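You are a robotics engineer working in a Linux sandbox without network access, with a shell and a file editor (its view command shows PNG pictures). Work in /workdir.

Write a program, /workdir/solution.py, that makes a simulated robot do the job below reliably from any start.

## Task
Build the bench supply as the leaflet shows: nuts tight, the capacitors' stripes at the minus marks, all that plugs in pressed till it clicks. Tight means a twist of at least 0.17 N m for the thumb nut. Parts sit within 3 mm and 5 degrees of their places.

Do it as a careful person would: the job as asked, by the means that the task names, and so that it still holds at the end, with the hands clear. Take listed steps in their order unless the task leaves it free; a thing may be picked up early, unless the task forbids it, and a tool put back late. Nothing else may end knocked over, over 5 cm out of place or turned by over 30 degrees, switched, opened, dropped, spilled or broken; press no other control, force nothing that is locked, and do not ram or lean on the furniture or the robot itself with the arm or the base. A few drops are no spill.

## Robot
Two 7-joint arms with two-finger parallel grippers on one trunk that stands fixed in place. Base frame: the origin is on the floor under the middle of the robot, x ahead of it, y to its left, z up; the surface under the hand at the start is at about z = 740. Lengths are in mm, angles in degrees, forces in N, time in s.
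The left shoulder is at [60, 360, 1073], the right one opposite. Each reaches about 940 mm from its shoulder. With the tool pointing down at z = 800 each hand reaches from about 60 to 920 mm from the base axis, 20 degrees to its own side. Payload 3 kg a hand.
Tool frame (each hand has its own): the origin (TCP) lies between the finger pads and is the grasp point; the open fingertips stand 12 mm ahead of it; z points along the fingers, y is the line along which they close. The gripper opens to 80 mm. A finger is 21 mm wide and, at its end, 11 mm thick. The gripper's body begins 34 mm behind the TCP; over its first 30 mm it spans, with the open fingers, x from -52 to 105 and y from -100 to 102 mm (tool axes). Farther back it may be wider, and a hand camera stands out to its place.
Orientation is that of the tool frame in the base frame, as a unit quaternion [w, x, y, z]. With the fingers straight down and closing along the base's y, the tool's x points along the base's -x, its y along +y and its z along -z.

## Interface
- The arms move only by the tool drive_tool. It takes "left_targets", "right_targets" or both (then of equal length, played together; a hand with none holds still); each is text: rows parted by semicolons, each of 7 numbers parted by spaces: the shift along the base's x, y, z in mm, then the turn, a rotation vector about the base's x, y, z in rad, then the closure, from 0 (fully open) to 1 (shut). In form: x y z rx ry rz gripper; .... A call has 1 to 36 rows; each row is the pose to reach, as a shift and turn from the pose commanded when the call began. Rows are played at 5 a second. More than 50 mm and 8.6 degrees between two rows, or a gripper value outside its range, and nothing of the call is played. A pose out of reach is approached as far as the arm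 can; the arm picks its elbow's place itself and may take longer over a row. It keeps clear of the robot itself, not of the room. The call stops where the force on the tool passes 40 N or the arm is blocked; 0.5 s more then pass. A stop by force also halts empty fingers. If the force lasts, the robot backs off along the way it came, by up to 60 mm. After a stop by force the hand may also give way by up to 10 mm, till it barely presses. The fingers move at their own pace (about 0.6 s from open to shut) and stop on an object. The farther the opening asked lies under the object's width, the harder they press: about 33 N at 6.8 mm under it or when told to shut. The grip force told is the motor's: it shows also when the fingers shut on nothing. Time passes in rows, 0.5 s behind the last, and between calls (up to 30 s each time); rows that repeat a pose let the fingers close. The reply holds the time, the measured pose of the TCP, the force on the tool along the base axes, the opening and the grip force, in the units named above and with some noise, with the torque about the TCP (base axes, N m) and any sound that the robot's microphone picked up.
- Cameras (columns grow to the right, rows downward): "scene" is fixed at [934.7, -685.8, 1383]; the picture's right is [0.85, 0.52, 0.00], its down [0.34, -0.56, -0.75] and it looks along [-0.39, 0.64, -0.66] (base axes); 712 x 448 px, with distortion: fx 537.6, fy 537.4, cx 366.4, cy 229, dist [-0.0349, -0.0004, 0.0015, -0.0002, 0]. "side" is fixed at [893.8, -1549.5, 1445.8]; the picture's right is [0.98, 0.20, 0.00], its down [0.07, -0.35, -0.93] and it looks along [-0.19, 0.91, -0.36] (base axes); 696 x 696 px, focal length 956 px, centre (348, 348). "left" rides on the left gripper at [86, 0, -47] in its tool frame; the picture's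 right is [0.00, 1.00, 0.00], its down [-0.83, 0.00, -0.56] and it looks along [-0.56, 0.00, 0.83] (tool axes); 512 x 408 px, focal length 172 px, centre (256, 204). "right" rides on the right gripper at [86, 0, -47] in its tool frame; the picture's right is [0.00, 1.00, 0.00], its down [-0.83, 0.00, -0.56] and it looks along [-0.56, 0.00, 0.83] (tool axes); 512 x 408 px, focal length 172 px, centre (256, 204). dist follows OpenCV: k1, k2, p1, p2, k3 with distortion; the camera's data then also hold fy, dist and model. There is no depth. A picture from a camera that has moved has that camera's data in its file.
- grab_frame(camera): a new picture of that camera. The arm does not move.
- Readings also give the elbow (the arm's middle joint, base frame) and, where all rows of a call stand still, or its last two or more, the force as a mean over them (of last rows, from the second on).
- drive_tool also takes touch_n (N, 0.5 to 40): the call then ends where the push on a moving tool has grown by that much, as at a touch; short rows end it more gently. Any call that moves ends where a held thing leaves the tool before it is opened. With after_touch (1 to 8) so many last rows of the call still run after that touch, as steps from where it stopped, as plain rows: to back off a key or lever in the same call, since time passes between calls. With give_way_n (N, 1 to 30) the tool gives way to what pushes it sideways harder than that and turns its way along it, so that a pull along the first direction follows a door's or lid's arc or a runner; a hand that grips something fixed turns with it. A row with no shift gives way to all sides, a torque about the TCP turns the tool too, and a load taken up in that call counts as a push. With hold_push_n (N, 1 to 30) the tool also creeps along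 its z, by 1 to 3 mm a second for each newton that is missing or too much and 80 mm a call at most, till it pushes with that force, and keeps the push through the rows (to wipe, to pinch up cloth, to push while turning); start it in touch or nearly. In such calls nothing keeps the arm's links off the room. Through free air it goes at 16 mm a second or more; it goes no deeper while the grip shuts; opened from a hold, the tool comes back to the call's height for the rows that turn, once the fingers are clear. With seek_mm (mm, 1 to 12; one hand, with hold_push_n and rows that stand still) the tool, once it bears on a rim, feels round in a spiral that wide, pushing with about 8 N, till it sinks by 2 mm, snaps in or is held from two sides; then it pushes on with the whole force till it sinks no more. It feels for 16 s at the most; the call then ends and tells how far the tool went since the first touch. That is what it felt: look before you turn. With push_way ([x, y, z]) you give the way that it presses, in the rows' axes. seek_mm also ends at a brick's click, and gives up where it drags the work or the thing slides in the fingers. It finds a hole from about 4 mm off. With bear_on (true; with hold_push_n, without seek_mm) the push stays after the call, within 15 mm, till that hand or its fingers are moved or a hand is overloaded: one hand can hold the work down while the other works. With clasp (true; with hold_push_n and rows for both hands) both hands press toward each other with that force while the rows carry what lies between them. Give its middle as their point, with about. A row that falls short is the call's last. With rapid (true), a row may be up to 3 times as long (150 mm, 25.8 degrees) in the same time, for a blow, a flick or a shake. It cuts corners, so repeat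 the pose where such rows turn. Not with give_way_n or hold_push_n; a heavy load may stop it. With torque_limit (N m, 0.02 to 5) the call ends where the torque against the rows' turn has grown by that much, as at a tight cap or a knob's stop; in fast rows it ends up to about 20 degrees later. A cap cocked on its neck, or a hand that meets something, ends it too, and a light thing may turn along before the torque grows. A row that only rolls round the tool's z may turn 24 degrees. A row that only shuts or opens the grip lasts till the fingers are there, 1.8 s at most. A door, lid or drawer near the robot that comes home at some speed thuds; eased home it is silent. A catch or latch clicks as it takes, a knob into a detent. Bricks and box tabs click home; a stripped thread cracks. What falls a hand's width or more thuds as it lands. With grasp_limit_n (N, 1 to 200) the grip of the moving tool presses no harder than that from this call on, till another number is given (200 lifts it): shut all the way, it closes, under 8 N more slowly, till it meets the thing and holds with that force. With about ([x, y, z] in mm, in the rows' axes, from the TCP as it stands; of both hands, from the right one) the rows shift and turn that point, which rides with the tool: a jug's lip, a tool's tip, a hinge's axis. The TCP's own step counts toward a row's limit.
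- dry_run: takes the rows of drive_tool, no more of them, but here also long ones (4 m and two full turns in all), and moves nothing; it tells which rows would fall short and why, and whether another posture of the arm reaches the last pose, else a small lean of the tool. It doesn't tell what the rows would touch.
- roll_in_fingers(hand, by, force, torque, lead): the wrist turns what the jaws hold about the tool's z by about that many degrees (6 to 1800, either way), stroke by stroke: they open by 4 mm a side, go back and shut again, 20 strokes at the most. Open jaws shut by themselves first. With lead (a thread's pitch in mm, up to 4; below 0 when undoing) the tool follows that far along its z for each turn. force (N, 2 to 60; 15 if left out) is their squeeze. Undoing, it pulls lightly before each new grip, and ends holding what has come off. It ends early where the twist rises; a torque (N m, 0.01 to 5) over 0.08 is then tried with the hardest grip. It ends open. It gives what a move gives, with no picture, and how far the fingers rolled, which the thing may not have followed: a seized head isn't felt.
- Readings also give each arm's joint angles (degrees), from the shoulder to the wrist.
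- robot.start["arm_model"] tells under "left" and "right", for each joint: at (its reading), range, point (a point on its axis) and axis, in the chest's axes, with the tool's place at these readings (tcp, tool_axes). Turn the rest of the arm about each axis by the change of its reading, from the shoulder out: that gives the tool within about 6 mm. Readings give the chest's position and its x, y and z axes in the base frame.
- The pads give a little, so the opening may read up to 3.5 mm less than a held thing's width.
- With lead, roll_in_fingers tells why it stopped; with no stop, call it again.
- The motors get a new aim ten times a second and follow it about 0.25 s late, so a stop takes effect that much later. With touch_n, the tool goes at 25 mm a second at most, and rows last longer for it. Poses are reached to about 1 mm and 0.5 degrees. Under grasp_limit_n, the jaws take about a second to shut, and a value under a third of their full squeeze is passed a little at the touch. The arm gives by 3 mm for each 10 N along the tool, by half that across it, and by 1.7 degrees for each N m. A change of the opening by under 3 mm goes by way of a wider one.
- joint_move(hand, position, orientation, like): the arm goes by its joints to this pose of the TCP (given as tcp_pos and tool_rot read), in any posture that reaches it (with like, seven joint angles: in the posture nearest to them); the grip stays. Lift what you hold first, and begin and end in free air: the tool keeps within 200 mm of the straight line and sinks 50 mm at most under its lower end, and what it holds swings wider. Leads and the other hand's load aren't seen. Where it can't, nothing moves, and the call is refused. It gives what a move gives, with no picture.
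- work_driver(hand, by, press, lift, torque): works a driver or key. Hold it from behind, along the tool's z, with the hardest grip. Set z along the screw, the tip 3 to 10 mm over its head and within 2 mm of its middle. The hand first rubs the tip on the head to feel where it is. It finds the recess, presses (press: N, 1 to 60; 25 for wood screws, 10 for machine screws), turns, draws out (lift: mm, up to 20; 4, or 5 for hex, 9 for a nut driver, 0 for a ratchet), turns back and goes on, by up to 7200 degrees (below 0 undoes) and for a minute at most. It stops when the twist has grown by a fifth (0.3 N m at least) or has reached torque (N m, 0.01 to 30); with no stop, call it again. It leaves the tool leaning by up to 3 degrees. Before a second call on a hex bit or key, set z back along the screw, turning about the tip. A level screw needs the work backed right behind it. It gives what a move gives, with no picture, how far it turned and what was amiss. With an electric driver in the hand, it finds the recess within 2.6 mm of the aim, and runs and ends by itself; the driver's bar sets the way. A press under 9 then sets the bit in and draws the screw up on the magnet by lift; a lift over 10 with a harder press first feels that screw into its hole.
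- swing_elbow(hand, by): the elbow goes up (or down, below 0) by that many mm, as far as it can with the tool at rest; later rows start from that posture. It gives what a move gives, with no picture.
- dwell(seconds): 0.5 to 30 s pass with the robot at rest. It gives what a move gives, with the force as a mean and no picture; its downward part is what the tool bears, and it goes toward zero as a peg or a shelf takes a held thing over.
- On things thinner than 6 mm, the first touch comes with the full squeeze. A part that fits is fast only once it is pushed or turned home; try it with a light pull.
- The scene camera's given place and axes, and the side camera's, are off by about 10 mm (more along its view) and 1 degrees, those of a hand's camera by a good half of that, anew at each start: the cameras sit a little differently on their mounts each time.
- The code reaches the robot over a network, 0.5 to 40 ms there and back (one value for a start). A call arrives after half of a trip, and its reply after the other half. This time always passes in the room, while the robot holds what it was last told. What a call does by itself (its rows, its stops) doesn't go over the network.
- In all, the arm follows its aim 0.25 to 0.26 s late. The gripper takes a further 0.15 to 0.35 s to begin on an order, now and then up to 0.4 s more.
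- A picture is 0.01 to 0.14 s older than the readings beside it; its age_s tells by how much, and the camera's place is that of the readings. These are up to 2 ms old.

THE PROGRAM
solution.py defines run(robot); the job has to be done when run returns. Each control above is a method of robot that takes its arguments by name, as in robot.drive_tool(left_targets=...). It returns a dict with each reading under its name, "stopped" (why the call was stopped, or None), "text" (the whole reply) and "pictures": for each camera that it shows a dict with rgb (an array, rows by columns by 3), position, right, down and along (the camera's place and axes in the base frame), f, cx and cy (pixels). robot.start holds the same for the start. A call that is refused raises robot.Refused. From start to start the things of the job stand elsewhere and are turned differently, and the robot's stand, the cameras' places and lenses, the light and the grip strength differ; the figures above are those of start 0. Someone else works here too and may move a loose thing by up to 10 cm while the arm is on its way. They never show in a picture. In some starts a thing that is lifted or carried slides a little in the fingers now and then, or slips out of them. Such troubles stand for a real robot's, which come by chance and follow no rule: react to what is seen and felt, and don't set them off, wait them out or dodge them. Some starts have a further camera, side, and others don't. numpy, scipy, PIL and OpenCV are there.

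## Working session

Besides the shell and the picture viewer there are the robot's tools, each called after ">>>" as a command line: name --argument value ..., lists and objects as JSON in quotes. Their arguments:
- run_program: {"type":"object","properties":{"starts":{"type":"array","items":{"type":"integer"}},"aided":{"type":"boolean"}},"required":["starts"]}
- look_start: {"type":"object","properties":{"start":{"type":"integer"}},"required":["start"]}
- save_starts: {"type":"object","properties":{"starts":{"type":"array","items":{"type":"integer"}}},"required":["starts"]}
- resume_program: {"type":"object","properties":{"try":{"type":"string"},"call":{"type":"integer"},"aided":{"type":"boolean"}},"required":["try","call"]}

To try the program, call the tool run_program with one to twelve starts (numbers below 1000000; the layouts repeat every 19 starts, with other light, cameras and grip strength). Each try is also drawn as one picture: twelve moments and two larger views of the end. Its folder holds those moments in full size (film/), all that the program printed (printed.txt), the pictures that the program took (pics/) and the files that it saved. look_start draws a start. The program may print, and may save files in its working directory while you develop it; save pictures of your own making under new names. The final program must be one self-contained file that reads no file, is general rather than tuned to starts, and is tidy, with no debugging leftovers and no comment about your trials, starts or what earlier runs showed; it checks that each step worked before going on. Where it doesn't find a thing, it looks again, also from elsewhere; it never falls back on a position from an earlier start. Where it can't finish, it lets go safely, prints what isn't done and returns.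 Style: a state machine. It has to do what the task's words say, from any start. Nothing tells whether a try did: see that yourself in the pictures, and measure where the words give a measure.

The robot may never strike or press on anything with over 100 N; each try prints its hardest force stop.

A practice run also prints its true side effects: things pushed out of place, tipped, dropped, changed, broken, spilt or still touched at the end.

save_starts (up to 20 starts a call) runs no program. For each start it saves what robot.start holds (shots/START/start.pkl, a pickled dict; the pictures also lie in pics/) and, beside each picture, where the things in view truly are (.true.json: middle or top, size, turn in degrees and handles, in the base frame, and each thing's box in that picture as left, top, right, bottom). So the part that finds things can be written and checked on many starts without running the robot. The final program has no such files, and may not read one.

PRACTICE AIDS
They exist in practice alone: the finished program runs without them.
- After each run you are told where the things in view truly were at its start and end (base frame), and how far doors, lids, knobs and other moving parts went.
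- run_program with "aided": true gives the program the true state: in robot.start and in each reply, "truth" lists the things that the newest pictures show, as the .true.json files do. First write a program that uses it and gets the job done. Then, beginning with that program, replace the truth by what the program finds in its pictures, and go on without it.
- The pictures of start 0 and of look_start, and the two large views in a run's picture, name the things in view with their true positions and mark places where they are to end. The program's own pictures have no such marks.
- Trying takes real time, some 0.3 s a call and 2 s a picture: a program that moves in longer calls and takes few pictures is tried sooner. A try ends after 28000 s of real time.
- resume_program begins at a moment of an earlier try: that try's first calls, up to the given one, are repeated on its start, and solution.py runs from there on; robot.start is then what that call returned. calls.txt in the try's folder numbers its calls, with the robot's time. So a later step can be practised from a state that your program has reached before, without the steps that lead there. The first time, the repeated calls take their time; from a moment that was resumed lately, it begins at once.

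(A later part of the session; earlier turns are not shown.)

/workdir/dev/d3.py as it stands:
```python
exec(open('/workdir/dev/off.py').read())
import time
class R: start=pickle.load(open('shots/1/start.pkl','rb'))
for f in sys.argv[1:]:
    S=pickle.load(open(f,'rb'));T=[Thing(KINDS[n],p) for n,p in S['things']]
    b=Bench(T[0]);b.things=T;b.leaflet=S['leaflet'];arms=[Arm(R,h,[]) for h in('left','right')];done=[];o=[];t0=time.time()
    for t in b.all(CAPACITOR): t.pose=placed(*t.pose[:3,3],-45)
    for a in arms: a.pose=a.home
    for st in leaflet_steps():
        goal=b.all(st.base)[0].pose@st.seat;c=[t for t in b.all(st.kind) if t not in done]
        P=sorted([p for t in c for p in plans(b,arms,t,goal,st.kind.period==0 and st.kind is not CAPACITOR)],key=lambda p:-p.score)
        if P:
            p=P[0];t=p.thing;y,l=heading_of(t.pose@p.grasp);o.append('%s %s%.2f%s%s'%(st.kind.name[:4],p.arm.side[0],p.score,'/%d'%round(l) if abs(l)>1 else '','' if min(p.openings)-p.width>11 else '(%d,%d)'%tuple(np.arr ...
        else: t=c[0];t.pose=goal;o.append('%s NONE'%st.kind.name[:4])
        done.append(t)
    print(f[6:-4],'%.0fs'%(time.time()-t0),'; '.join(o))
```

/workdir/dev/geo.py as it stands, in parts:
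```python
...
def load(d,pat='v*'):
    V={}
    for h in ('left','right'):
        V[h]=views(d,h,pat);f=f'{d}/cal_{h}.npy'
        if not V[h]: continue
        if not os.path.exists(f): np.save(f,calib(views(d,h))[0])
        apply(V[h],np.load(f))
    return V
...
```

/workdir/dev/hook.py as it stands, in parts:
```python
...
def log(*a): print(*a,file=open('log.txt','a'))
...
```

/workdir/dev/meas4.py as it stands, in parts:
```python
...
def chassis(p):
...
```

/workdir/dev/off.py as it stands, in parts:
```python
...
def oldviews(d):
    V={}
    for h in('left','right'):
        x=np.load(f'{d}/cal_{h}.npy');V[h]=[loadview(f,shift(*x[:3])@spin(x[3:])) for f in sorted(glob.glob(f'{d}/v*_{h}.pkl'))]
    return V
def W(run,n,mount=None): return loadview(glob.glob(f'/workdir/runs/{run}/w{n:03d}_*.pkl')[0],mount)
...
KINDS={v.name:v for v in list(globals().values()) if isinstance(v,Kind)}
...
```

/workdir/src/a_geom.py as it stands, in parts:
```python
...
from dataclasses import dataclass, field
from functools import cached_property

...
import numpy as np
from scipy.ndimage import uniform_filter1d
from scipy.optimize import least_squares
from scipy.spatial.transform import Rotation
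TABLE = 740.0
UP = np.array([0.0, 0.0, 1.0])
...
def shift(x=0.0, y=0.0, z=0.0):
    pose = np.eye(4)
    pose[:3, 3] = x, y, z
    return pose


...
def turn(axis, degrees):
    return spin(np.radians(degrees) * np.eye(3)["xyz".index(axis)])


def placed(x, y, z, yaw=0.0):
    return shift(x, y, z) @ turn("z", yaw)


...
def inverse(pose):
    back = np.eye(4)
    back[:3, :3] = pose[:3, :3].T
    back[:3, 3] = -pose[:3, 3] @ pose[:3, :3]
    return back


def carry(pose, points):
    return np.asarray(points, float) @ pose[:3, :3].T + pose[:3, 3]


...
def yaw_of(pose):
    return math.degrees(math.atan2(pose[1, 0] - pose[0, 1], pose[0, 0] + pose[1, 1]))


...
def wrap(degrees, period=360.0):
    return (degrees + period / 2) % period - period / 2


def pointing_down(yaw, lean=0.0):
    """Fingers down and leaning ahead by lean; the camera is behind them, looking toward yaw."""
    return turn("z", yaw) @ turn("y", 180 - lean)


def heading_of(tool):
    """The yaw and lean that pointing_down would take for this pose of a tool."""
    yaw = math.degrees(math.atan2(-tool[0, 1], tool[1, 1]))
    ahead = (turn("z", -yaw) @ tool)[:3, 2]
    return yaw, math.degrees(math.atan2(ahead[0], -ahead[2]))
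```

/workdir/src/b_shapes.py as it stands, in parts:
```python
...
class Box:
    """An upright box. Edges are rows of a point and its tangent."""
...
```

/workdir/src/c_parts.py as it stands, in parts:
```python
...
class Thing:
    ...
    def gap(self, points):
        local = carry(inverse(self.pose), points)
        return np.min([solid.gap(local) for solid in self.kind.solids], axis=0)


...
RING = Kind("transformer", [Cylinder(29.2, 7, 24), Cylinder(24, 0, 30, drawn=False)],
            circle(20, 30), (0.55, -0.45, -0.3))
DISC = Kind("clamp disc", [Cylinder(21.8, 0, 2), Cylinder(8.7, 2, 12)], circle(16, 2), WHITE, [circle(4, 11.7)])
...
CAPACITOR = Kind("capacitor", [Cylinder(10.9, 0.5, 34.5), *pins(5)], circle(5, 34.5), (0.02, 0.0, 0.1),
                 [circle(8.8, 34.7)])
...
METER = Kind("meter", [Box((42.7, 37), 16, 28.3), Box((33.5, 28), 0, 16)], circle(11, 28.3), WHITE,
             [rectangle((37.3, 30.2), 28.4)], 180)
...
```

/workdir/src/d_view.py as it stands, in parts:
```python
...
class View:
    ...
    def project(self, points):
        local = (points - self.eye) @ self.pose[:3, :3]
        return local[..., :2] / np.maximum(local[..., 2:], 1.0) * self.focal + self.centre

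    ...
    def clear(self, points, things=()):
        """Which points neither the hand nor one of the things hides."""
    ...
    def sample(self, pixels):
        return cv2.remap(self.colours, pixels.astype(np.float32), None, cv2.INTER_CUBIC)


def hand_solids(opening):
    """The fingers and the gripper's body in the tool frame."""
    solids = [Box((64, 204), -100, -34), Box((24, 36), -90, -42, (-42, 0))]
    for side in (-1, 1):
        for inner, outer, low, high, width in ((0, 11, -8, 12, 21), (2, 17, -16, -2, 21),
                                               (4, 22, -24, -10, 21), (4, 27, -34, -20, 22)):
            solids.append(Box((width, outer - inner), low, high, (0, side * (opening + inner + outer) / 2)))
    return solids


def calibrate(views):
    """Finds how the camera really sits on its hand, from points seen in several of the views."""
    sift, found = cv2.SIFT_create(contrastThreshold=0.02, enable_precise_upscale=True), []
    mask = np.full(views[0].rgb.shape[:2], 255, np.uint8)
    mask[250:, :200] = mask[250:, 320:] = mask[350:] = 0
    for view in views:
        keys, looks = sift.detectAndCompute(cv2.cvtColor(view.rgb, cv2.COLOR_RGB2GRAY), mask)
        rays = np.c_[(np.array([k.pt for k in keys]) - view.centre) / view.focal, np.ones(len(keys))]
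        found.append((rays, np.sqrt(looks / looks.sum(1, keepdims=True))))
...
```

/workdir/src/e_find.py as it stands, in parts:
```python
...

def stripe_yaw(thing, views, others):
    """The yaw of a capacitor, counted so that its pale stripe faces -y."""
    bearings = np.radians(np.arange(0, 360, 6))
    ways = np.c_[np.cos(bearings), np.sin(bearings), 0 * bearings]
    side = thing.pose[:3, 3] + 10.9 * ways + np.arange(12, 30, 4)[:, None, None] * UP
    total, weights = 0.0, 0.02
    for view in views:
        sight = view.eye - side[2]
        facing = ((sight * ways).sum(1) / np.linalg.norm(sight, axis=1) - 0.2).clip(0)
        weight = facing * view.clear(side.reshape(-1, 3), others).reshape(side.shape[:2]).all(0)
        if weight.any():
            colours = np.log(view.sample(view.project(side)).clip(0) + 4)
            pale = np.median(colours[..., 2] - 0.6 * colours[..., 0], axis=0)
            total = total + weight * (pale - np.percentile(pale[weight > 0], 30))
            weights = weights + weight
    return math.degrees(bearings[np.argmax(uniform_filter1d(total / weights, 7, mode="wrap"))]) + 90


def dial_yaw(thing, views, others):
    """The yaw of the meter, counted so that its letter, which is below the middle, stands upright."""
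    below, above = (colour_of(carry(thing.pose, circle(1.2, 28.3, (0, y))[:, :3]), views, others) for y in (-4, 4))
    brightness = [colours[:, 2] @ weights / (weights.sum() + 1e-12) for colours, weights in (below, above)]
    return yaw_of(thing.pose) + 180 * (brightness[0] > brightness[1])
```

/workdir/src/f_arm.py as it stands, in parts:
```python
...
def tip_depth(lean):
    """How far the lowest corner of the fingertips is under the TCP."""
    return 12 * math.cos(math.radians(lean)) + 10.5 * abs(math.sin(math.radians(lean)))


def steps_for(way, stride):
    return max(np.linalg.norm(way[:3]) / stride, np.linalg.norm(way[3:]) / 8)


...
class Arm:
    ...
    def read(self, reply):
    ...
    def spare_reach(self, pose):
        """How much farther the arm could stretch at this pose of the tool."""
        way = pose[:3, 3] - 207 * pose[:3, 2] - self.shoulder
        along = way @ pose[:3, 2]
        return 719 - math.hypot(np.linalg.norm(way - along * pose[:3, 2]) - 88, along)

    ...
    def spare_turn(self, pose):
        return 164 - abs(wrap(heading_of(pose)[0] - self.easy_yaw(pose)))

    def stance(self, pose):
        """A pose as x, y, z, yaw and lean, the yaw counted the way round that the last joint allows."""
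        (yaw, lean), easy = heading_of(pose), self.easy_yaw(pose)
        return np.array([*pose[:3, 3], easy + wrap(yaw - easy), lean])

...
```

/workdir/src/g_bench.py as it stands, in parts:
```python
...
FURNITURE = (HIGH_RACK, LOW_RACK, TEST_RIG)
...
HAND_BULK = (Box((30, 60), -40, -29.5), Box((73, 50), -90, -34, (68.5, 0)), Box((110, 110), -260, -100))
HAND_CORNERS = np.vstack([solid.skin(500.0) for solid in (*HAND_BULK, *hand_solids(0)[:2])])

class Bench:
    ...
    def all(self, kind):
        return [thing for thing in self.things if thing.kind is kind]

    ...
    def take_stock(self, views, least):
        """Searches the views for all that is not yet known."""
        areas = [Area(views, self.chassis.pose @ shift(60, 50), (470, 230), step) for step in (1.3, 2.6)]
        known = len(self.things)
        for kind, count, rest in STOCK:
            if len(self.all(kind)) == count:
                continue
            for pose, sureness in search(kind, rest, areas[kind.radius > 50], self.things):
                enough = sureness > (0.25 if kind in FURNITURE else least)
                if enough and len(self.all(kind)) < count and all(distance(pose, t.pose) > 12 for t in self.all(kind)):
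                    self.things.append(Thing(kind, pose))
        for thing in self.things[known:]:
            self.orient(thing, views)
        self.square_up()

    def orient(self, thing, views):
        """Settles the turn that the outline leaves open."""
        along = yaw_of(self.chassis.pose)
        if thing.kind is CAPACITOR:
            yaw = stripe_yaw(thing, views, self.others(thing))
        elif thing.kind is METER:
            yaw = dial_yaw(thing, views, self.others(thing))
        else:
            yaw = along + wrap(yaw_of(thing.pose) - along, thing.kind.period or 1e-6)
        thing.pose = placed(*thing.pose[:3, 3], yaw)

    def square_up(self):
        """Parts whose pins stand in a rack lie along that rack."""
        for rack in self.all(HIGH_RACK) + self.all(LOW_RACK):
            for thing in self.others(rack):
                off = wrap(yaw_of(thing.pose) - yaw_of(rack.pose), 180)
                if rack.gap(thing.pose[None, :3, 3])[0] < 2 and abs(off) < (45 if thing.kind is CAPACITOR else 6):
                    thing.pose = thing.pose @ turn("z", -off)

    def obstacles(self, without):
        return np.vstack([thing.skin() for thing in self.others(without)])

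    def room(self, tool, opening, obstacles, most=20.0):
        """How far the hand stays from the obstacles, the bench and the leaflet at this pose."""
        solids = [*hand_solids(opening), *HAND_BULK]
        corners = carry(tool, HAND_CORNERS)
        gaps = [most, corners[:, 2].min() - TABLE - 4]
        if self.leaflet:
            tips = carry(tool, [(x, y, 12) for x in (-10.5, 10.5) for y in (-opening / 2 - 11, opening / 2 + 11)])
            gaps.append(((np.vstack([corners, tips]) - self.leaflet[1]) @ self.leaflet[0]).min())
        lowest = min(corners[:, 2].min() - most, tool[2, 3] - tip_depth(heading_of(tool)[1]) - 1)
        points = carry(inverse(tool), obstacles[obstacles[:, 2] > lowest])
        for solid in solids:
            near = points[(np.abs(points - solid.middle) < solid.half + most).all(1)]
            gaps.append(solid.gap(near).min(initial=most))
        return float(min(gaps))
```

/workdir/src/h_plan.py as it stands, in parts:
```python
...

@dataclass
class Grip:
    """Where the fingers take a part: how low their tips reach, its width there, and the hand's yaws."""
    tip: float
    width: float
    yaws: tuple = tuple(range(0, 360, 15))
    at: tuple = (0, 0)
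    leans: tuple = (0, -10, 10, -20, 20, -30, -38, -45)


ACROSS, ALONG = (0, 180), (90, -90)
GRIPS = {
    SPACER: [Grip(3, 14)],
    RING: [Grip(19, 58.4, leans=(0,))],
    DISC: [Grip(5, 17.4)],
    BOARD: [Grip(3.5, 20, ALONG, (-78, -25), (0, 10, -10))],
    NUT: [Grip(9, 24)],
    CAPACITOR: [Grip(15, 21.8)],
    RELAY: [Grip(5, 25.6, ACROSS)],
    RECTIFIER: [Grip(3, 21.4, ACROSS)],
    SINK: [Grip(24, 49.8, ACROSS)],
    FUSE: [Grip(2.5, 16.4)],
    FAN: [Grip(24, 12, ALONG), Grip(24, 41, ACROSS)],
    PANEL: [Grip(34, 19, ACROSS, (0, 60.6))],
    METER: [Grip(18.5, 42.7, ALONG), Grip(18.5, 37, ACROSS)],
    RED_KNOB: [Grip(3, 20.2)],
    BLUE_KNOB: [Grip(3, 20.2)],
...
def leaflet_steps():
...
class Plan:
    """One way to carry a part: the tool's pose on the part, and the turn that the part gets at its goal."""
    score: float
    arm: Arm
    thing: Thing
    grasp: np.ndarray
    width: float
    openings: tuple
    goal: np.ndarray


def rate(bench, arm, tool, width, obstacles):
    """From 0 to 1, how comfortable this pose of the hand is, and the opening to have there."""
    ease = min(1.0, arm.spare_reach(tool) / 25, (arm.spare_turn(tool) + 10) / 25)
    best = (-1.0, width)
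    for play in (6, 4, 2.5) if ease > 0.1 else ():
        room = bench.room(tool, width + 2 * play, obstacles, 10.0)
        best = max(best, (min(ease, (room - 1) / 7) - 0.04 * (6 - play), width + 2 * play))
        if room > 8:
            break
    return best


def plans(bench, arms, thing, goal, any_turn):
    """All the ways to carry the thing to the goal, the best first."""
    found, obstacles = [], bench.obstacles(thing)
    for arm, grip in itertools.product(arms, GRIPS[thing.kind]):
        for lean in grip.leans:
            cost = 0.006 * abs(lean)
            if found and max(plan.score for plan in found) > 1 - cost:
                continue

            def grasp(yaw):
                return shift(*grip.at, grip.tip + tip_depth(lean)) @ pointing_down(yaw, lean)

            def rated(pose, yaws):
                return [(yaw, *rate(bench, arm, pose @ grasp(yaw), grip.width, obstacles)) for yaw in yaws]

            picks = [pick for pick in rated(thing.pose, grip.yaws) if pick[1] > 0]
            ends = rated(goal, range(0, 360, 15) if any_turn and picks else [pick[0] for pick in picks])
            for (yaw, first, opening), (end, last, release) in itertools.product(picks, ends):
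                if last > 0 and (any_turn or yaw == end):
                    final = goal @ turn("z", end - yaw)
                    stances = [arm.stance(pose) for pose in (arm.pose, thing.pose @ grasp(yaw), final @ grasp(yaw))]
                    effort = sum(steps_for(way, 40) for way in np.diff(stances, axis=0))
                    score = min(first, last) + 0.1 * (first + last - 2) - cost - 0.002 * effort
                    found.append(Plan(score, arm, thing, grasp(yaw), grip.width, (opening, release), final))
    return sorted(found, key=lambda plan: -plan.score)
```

```bash
cd /workdir; python3 - <<'E'
p='/workdir/src/e_find.py'
s=open(p).read()
i=s.index('def stripe_yaw');j=s.index('def dial_yaw')
s=s[:i]+'''def stripe_contrast(pose, views, others):
    """How much paler a capacitor at this pose is on its -y side than next to it."""
    bearings = np.radians(np.array([-50, -40, -8, 0, 8, 40, 50]) - 90)
    ways = np.c_[np.cos(bearings), np.sin(bearings), 0 * bearings] @ pose[:3, :3].T
    side = pose[:3, 3] + 10.9 * ways + np.arange(10, 30, 4)[:, None, None] * UP
    total, weights = 0.0, 0.05
    for view in views:
        sight = (view.eye - side[2, 3]) / np.linalg.norm(view.eye - side[2, 3])
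        flanks = [i for i in (0, 1, 5, 6) if ways[i] @ sight > 0.3]
        if flanks and ways[3] @ sight > 0.35 and view.clear(side.reshape(-1, 3), others).all():
            colours = np.log(view.sample(view.project(side)).clip(0) + 4)
            pale = np.median(colours[..., 2] - 0.6 * colours[..., 0], axis=0)
            total += (ways[3] @ sight) * (pale[2:5].min() - pale[flanks].mean())
            weights += ways[3] @ sight
    return total / weights


'''+s[j:]
open(p,'w').write(s)
p='/workdir/src/a_geom.py'
s=open(p).read()
s=s.replace("from scipy.ndimage import uniform_filter1d\n","")
open(p,'w').write(s)
p='/workdir/src/g_bench.py'
s=open(p).read()
i=s.index('        self.square_up()');j=s.index('    def obstacles')
s=s[:i]+'''
    def orient(self, thing, views):
        """Settles the turn that the outline leaves open. Parts pinned in a rack lie along it."""
        kind, place, others = thing.kind, thing.pose[:3, 3], self.others(thing)
        along, yaw = yaw_of(self.chassis.pose), yaw_of(thing.pose)
        racks = [yaw_of(t.pose) for t in others if t.kind in FURNITURE and t.gap(place[None])[0] < 2]
        if kind is CAPACITOR:
            yaws = racks[0] + np.array([0, 180]) if racks else np.arange(0, 360, 5)
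            yaw = max(yaws, key=lambda yaw: stripe_contrast(placed(*place, yaw), views, others))
        elif kind is METER:
            yaw = dial_yaw(thing, views, others)
        elif kind.period == 180:
            yaw = along + wrap((racks[0] if racks and abs(wrap(racks[0] - yaw, 180)) < 6 else yaw) - along, 180)
        thing.pose = placed(*place, yaw)

'''+s[j:]
i=s.index('    def room(')
s=s[:i]+'''    def room(self, tool, opening, obstacles, most):
        """How far the hand stays from the obstacles, the bench and the leaflet at this pose.

        What is lower than the fingertips does not count for the fingers.
        """
        corners = carry(tool, HAND_CORNERS)
        gaps = [most, corners[:, 2].min() - TABLE - 4]
        if self.leaflet:
            tips = carry(tool, [(x, y, 12) for x in (-10.5, 10.5) for y in (-opening / 2 - 11, opening / 2 + 11)])
            gaps.append(((np.vstack([corners, tips]) - self.leaflet[1]) @ self.leaflet[0]).min())
        for solids, lowest, span in ((HAND_BODY + HAND_BULK, corners[:, 2].min() - most, 230),
                                     (fingers(opening), tool[2, 3] - tip_depth(heading_of(tool)[1]) - 1, 90)):
            near = (obstacles[:, 2] > lowest) & (np.abs(obstacles[:, :2] - tool[:2, 3]) < span).all(1)
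            points = carry(inverse(tool), obstacles[near])
            gaps += [solid.gap(points).min(initial=most) for solid in solids]
        return float(min(gaps))


'''
s=s.replace("(*HAND_BULK, *hand_solids(0)[:2])","HAND_BODY + HAND_BULK")
open(p,'w').write(s)
p='/workdir/src/d_view.py'
s=open(p).read()
i=s.index('def hand_solids');j=s.index('def calibrate')
s=s[:i]+'''HAND_BODY = (Box((64, 204), -100, -34), Box((24, 36), -90, -42, (-42, 0)))


@cache
def fingers(opening):
    """The fingers in the tool frame."""
    return tuple(Box((21, outer - inner), low, high, (0, side * (opening + inner + outer) / 2))
                 for inner, outer, low, high in ((0, 11, -8, 12), (2, 17, -16, -2), (4, 22, -24, -10), (4, 27, -34, -20))
                 for side in (-1, 1))


'''+s[j:]
s=s.replace("hand_solids(opening)","HAND_BODY + fingers(opening)")
open(p,'w').write(s)
p='/workdir/src/a_geom.py'
s=open(p).read().replace("import cached_property","import cache, cached_property")
open(p,'w').write(s)
p='/workdir/src/h_plan.py'
s=open(p).read()
s=s.replace("CAPACITOR: [Grip(15, 21.8)],","CAPACITOR: [Grip(15, 21.8), Grip(24, 21.8, cost=0.15)],")
s=s.replace("RING: [Grip(19,","RING: [Grip(19.5,")
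s=s.replace("    leans: tuple = (0, -10, 10, -20, 20, -30, -38, -45)\n","    leans: tuple = (0, -10, 10, -20, 20, -30, -38, -45)\n    cost: float = 0.0\n")
i=s.index('def plans(')
s=s[:i]+'''def plans(bench, arms, thing, goal, any_turn):
    """The ways to carry the thing to the goal, the best first. With any_turn its yaw there is free."""
    found, obstacles = [], bench.obstacles(thing)
    choices = [(grip.cost + 0.006 * abs(lean), grip, lean) for grip in GRIPS[thing.kind] for lean in grip.leans]
    for (cost, grip, lean), arm in itertools.product(sorted(choices, key=lambda choice: choice[0]), arms):
        if any(plan.score > 1 - cost for plan in found):
            break
        grasps = {yaw: shift(*grip.at, grip.tip + tip_depth(lean)) @ pointing_down(yaw, lean)
                  for yaw in range(-180, 360, 15)}
        picks = good_holds(bench, arm, {yaw: thing.pose @ grasps[yaw] for yaw in grip.yaws}, grip.width, obstacles)
        yaws = range(0, 360, 15) if any_turn and picks else [pick.yaw for pick in picks]
        ends = good_holds(bench, arm, {yaw: goal @ grasps[yaw] for yaw in yaws}, grip.width, obstacles)
        now = arm.stance(arm.pose)
        for pick, end in itertools.product(picks, ends):
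            if any_turn or pick.yaw == end.yaw:
                effort = steps_for(pick.stance - now, 40) + steps_for(end.stance - pick.stance, 40)
                score = min(pick.ease, end.ease) + 0.1 * (pick.ease + end.ease - 2) - cost - 0.002 * effort
                found.append(Plan(score, arm, thing, grasps[pick.yaw], grip.width, pick.opening, end.opening,
                                  goal @ turn("z", end.yaw - pick.yaw)))
    return sorted(found, key=lambda plan: -plan.score)


'''
i=s.index('def rate(');j=s.index('def plans(')
s=s[:i]+'''@dataclass
class Hold:
    """A pose of the hand on a part: how comfortable it is, up to 1, and how wide the fingers can open."""
    yaw: float
    stance: np.ndarray
    ease: float
    opening: float


def good_holds(bench, arm, tools, width, obstacles):
    """Those of the tool's poses, given by yaw, that the arm reaches without touching anything."""
    holds = []
    for yaw, tool in tools.items():
        reach, options = min(1.0, arm.spare_reach(tool) / 25, (arm.spare_turn(tool) + 10) / 25), []
        for play in (6, 4, 2.5) if reach > 0.1 else ():
            room = bench.room(tool, width + 2 * play, obstacles, 10.0)
            if room > 1:
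                options.append((min(reach, (room - 1) / 7) - 0.04 * (6 - play), width + 2 * play))
            if not -3 < room < 8:
                break
        if options:
            holds.append(Hold(yaw, arm.stance(tool), *max(options)))
    return holds


'''+s[j:]
s=s.replace("    openings: tuple\n","    pick_opening: float\n    release_opening: float\n")
open(p,'w').write(s)
p='/workdir/dev/d3.py'
s=open(p).read()
s=s.replace("p.openings","(p.pick_opening,p.release_opening)").replace("min((p.pick_opening,p.release_opening))","min(p.pick_opening,p.release_opening)")
s=s.replace("else: t=c[0];t.pose=goal;o.append('%s NONE'%st.kind.name[:4])","else: t=c[0];t.pose=goal;o.append('%s NONE'%st.kind.name[:4])\n        if not P or P[0].score<.45:\n            t.pose=old[id(t)];Q=plans(b,arms,t,spot,True);t.pose=Q[0].goal if Q else goal;Q2=plans(b,arms,t,goal,st.kind.period==0);t.pose=goal;o.append('VIA %s'%[(q[0].arm.side[0],round(q[0].score,2),round(heading_of(q[0].grasp)[1])) for q in (Q,Q2) if q] if st.kind is not RING else '')")
s=s.replace("    for st in leaflet_steps():\n","    old={id(t):t.pose for t in T};spot=b.all(DISC)[0].pose\n    for st in leaflet_steps():\n")
open(p,'w').write(s)
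E
cat > /tmp/a.py <<'E'
exec(open('/workdir/dev/off.py').read())
for f in sorted(glob.glob('dev/b_*.pkl')):
    run=f[6:-4];S=pickle.load(open(f,'rb'));T=[Thing(KINDS[n],p) for n,p in S['things']]
    V=[W(run,n,S['mounts']['right']) for n in range(10,19)] if run>'008' else oldviews('runs/'+run)['right'][:10]
    print(run,[[round(float(stripe_contrast(placed(*t.pose[:3,3],y),V,[o for o in T if o is not t])),2) for y in(-45,135)] for t in T if t.kind is CAPACITOR])
E
python3 /tmp/a.py;export OMP_NUM_THREADS=1;  (python3 dev/d3.py dev/b_005*.pkl dev/b_014_start0.pkl >/tmp/1.txt 2>&1 & python3 dev/d3.py dev/b_014_start[258].pkl >/tmp/2.txt 2>&1;wait); cat /tmp/1.txt /tmp/2.txt
```

```text
005_start10 [[0.0, 0.06], [0.0, 0.11]]
005_start4 [[0.0, 0.11], [0.0, 0.07]]
014_start0 [[0.0, 0.17], [0.0, 0.07]]
014_start2 [[0.87, 0.17], [0.83, 0.05]]
014_start5 [[0.95, 0.13], [0.92, 0.11]]
014_start8 [[0.92, 0.01], [1.02, 0.2]]
005_start10 19s spac l0.97; spac l0.97; tran l0.03; ; boar l0.97; clam l0.99; thum l0.99; thum l0.98; thum l0.97; capa r0.96; capa r0.61/-30; rela r0.94; rect r0.98; fuse r0.91/10; heat r0.97; fan r0.70/-20; pane r0.95; mete r-0.09/-30(12,5); VIA [('r', np.float64(-0.05), -30), ('r', np.float64(0.95), 0)]; red  r0.68/-10(8,12); blue r0.64/-30
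005_start4 17s spac l0.97; spac l0.97; tran l0.03; ; boar l0.96; clam l0.99; thum l0.99; thum l0.98; thum l0.98; capa r0.96; capa r0.61/20; rela r0.98; rect r0.98; fuse r0.91/10; heat r0.97; fan r0.92/10; pane r0.95; mete r0.55/-30(12,5); red  r0.92/-10; blue r0.80/-30
014_start0 25s spac l0.97; spac l0.98; tran l0.03; ; boar l0.97; clam l0.99; thum l0.99; thum l0.98; thum l0.97; capa r0.96; capa r0.61/-30; rela r0.94; rect r0.98; fuse r0.91/10; heat r0.97; fan r0.69/-20; pane r0.95; mete r0.35/-38(12,5); VIA [('r', np.float64(0.39), -38), ('r', np.float64(0.95), 0)]; red  NONE; VIA [('r', np.float64(0.98), 0)]; blue r0.51/-38
014_start2 38s spac l0.97; spac l0.76; tran l0.03; ; boar l0.96; clam l0.99; thum l0.99; thum l0.97; thum l0.97; capa r0.96; capa r0.61/-30; rela r0.94; rect r0.98; fuse r0.91/10; heat r0.97; fan r-0.17/-20; VIA [('r', np.float64(0.43), -38), ('l', np.float64(0.95), 0)]; pane r0.95; mete r0.60/-20(12,5); red  r0.90/-10; blue r0.37/-45; VIA [('r', np.float64(0.42), -45), ('r', np.float64(0.96), 0)]
014_start5 15s spac l0.97; spac l0.96; tran l0.03; ; boar l0.96; clam l0.99; thum l0.99; thum l0.98; thum l0.97; capa r0.96; capa r0.61/-30; rela r0.94; rect r0.98; fuse r0.91/10; heat r0.97; fan NONE; VIA [('r', np.float64(0.69), -38), ('l', np.float64(0.97), 0)]; pane r0.95; mete r0.55/-30(12,5); red  r0.76/-30; blue r0.90/-10
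014_start8 18s spac l0.97; spac l0.98; tran l0.03; ; boar l0.96; clam l0.99; thum l0.99; thum l0.98; thum l0.97; capa r0.96; capa r0.61/-30; rela r0.94; rect r0.98; fuse r0.91/10; heat r0.97; fan NONE; VIA [('r', np.float64(1.0), 0)]; pane r0.95; mete r0.75/10; red  r0.74/-30; blue r0.77/-30
```

```bash
cd /workdir && ls -la . src dev && wc -l src/*.py && cat src/a_geom.py src/b_shapes.py
```

```text
.:
total 76
drwxr-xr-x  8 agent agent  4096 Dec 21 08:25 .
drwxr-xr-x 22 root  root   4096 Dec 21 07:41 ..
drwxr-xr-x  2 agent agent  4096 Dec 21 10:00 dev
drwxr-xr-x  2 agent agent  4096 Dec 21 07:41 pics
drwxr-xr-x 29 agent agent  4096 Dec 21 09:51 runs
drwxr-xr-x 21 agent agent  4096 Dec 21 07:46 shots
-rw-r--r--  1 agent agent 36893 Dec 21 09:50 solution.py
drwxr-xr-x  2 agent agent  4096 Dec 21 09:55 src
drwxr-xr-x  3 agent agent  4096 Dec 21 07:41 start0

dev:
total 7760
drwxr-xr-x 2 agent agent    4096 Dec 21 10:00 .
drwxr-xr-x 8 agent agent    4096 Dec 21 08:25 ..
-rw-r--r-- 1 agent agent  454223 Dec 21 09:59 a.png
-rw-r--r-- 1 agent agent  410152 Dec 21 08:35 b.png
-rw-r--r-- 1 agent agent    4667 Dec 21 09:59 b_005_start10.pkl
-rw-r--r-- 1 agent agent    4667 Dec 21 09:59 b_005_start4.pkl
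-rw-r--r-- 1 agent agent    4667 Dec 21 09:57 b_014_start0.pkl
-rw-r--r-- 1 agent agent    4667 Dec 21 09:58 b_014_start2.pkl
-rw-r--r-- 1 agent agent    4667 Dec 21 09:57 b_014_start5.pkl
-rw-r--r-- 1 agent agent    4667 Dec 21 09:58 b_014_start8.pkl
-rw-r--r-- 1 agent agent    2707 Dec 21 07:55 ba.py
-rw-r--r-- 1 agent agent    1413 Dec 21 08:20 crop.py
-rw-r--r-- 1 agent agent    1765 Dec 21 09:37 d1.py
-rw-r--r-- 1 agent agent    2010 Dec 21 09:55 d2.py
-rw-r--r-- 1 agent agent    1567 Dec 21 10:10 d3.py
-rw-r--r-- 1 agent agent     831 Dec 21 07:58 e3.py
-rw-r--r-- 1 agent agent    1605 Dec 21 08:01 e4.py
-rw-r--r-- 1 agent agent    2037 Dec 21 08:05 e5.py
-rw-r--r-- 1 agent agent    3648 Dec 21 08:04 geo.py
-rw-r--r-- 1 agent agent    2921 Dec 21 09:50 hook.py
-rw-r--r-- 1 agent agent    1034 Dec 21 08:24 leaf.py
-rwxr-xr-x 1 agent agent     354 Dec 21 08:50 lg.sh
-rw-r--r-- 1 agent agent    2973 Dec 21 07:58 lib0.py
-rw-r--r-- 1 agent agent 3433206 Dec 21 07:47 m1.png
-rw-r--r-- 1 agent agent 3451406 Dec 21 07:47 m2.png
-rw-r--r-- 1 agent agent    7412 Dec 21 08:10 meas.py
-rw-r--r-- 1 agent agent    1739 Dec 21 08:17 meas2.py
-rw-r--r-- 1 agent agent    2053 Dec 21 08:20 meas3.py
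-rw-r--r-- 1 agent agent    4051 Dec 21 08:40 meas4.py
-rw-r--r-- 1 agent agent     409 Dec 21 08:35 mk.py
-rw-r--r-- 1 agent agent     775 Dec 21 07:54 mont.py
-rw-r--r-- 1 agent agent    1196 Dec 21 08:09 o1.py
-rw-r--r-- 1 agent agent    2005 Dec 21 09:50 off.py
-rw-r--r-- 1 agent agent    3901 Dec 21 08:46 s1.pkl
-rw-r--r-- 1 agent agent    1146 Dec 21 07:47 tab.py
-rw-r--r-- 1 agent agent    1023 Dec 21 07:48 tri.py
-rw-r--r-- 1 agent agent    1756 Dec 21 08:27 x1.py
-rw-r--r-- 1 agent agent    1675 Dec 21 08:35 x2.py
-rw-r--r-- 1 agent agent    1064 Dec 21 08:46 x3.py
-rw-r--r-- 1 agent agent     462 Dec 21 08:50 x4.py
-rw-r--r-- 1 agent agent    3453 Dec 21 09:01 x5.py
-rw-r--r-- 1 agent agent    1254 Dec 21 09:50 x6.py
-rw-r--r-- 1 agent agent    3892 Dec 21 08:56 xl.py

src:
total 72
drwxr-xr-x 2 agent agent 4096 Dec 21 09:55 .
drwxr-xr-x 8 agent agent 4096 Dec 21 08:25 ..
-rw-r--r-- 1 agent agent 2807 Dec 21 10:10 a_geom.py
-rw-r--r-- 1 agent agent 4404 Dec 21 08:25 b_shapes.py
-rw-r--r-- 1 agent agent 5243 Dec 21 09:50 c_parts.py
-rw-r--r-- 1 agent agent 9357 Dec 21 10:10 d_view.py
-rw-r--r-- 1 agent agent 7394 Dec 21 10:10 e_find.py
-rw-r--r-- 1 agent agent 5193 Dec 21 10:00 f_arm.py
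-rw-r--r-- 1 agent agent 4123 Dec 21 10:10 g_bench.py
-rw-r--r-- 1 agent agent 5286 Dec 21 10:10 h_plan.py
  107 src/a_geom.py
  100 src/b_shapes.py
  101 src/c_parts.py
  185 src/d_view.py
  139 src/e_find.py
  116 src/f_arm.py
   78 src/g_bench.py
  127 src/h_plan.py
  953 total
"""Builds the bench supply: a state machine that finds, picks, sets and checks each part."""
import itertools
import math
import re
from dataclasses import dataclass, field
from functools import cache, cached_property

import cv2
import numpy as np
from scipy.optimize import least_squares
from scipy.spatial.transform import Rotation

TABLE = 740.0
UP = np.array([0.0, 0.0, 1.0])


# ---------------------------------------------------------------- poses (4 x 4, mm, degrees)

def shift(x=0.0, y=0.0, z=0.0):
    pose = np.eye(4)
    pose[:3, 3] = x, y, z
    return pose


def spin(vector):
    pose = np.eye(4)
    pose[:3, :3] = Rotation.from_rotvec(vector).as_matrix()
    return pose


def turn(axis, degrees):
    return spin(np.radians(degrees) * np.eye(3)["xyz".index(axis)])


def placed(x, y, z, yaw=0.0):
    return shift(x, y, z) @ turn("z", yaw)


def moved(values):
    """A shift along and a turn about the three axes."""
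    return shift(*values[:3]) @ spin(np.radians(values[3:]))


def raised(pose, height):
    return shift(z=height) @ pose


def inverse(pose):
    back = np.eye(4)
    back[:3, :3] = pose[:3, :3].T
    back[:3, 3] = -pose[:3, 3] @ pose[:3, :3]
    return back


def carry(pose, points):
    return np.asarray(points, float) @ pose[:3, :3].T + pose[:3, 3]


def twist(start, goal):
    """The turn from start to goal, as a rotation vector in the base frame."""
    return Rotation.from_matrix(goal[:3, :3] @ start[:3, :3].T).as_rotvec()


def angle(start, goal):
    return math.degrees(np.linalg.norm(twist(start, goal)))


def distance(start, goal):
    return float(np.linalg.norm(goal[:3, 3] - start[:3, 3]))


def off_line(point, start, end):
    """How far the point is from the line that runs from start to end."""
    way = end - start
    return float(np.linalg.norm(start + way * np.clip((point - start) @ way / (way @ way + 1e-9), 0, 1) - point))


def between(start, goal, share):
    pose = spin(twist(start, goal) * share) @ start
    pose[:3, 3] = start[:3, 3] + (goal[:3, 3] - start[:3, 3]) * share
    return pose


def yaw_of(pose):
    return math.degrees(math.atan2(pose[1, 0] - pose[0, 1], pose[0, 0] + pose[1, 1]))


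def tilt_of(pose):
    return math.degrees(math.acos(np.clip(pose[2, 2], -1, 1)))


def wrap(degrees, period=360.0):
    return (degrees + period / 2) % period - period / 2


def pointing_down(yaw, lean=0.0):
    """Fingers down and leaning ahead by lean; the camera is behind them, looking toward yaw."""
    return turn("z", yaw) @ turn("y", 180 - lean)


def heading_of(tool):
    """The yaw and lean that pointing_down would take for this pose of a tool."""
    yaw = math.degrees(math.atan2(-tool[0, 1], tool[1, 1]))
    ahead = (turn("z", -yaw) @ tool)[:3, 2]
    return yaw, math.degrees(math.atan2(ahead[0], -ahead[2]))


# ---------------------------------------------------------------- shapes

def segment(start, end, spacing=3.0):
    start, end = np.array(start, float), np.array(end, float)
    length = np.linalg.norm(end - start)
    count = int(np.clip(length / spacing, 3, 16))
    along = (np.arange(count)[:, None] + 1) / (count + 1)
    return np.hstack([start + (end - start) * along, np.tile((end - start) / length, (count, 1))])


def circle(radius, z, at=(0, 0)):
    a = np.linspace(0, 2 * np.pi, int(np.clip(radius * 3, 12, 40)), endpoint=False)
    cos, sin = np.cos(a), np.sin(a)
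    return np.c_[at[0] + radius * cos, at[1] + radius * sin, 0 * a + z, -sin, cos, 0 * a]


def corners(size, at):
    return [(at[0] + i * size[0] / 2, at[1] + j * size[1] / 2)
            for i, j in ((-1, -1), (1, -1), (1, 1), (-1, 1))]


def rectangle(size, z, at=(0, 0)):
    c = corners(size, at)
    return np.vstack([segment((*c[i - 1], z), (*c[i], z)) for i in range(4)])


class Box:
    """An upright box. Edges are rows of a point and its tangent."""

    def __init__(self, size, low, high, at=(0, 0), drawn=True):
        self.size, self.low, self.high, self.at, self.drawn = size, low, high, at, drawn
        self.middle = np.array([*at, (low + high) / 2])
        self.half = np.array([*size, high - low]) / 2
        self.lines = np.vstack([rectangle(size, low, at), rectangle(size, high, at)]
                               + [segment((*c, low), (*c, high)) for c in corners(size, at)
                                  if high - low > 5])

    def edges(self, eye):
        return self.lines

    def hides(self, points, rays, margin):
        near = (self.middle - self.half - margin - points) / rays
        far = (self.middle + self.half + margin - points) / rays
        return np.maximum(np.minimum(near, far).max(1), 0) < np.minimum(np.maximum(near, far).min(1), 1)

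    def gap(self, points):
        out = np.abs(points - self.middle) - self.half
        return np.linalg.norm(np.maximum(out, 0), axis=1) + np.minimum(out.max(1), 0)

    def skin(self, spacing):
        axes = [np.linspace(-h, h, math.ceil(2 * h / spacing) + 1) for h in self.half]
        grid = np.stack(np.meshgrid(*axes), -1).reshape(-1, 3)
        return self.middle + grid[(np.abs(grid) > self.half - 1e-6).any(1)]


class Cylinder:
    """An upright cylinder."""

    def __init__(self, radius, low, high, at=(0, 0), drawn=True):
        self.radius, self.low, self.high, self.at, self.drawn = radius, low, high, at, drawn
        self.lines = np.vstack([circle(radius, low, at), circle(radius, high, at)])

    def edges(self, eye):
        way = eye[:2] - self.at
        if self.high - self.low < 5 or np.hypot(*way) <= self.radius:
            return self.lines
        bearing, spread = math.atan2(way[1], way[0]), math.acos(self.radius / np.hypot(*way))
        sides = [self.at + self.radius * np.array([math.cos(a), math.sin(a)])
                 for a in (bearing - spread, bearing + spread)]
        return np.vstack([self.lines] + [segment((*s, self.low), (*s, self.high), 2) for s in sides])

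    def hides(self, points, rays, margin):
        flat = points[:, :2] - self.at
        a, b = (rays[:, :2] ** 2).sum(1), (flat * rays[:, :2]).sum(1)
        square = b * b - a * ((flat ** 2).sum(1) - (self.radius + margin) ** 2)
        root = np.sqrt(np.maximum(square, 0))
        low = (self.low - margin - points[:, 2]) / rays[:, 2]
        high = (self.high + margin - points[:, 2]) / rays[:, 2]
        enter = np.maximum(np.maximum((-b - root) / a, np.minimum(low, high)), 0)
        return (square > 0) & (enter < np.minimum(np.minimum((root - b) / a, np.maximum(low, high)), 1))

    def gap(self, points):
        out = np.c_[np.linalg.norm(points[:, :2] - self.at, axis=1) - self.radius,
                    np.maximum(self.low - points[:, 2], points[:, 2] - self.high)]
        return np.linalg.norm(np.maximum(out, 0), axis=1) + np.minimum(out.max(1), 0)

    def skin(self, spacing):
        heights = np.linspace(self.low, self.high, math.ceil((self.high - self.low) / spacing) + 1)
        return np.vstack([circle(self.radius, z, self.at)[:, :3] for z in heights])


def hidden(solids, points, eye, margin):
    rays = eye - points
    rays[np.abs(rays) < 1e-6] = 1e-6
    out = np.zeros(len(points), bool)
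    for solid in solids:
        out |= solid.hides(points, rays, margin)
    return out
```

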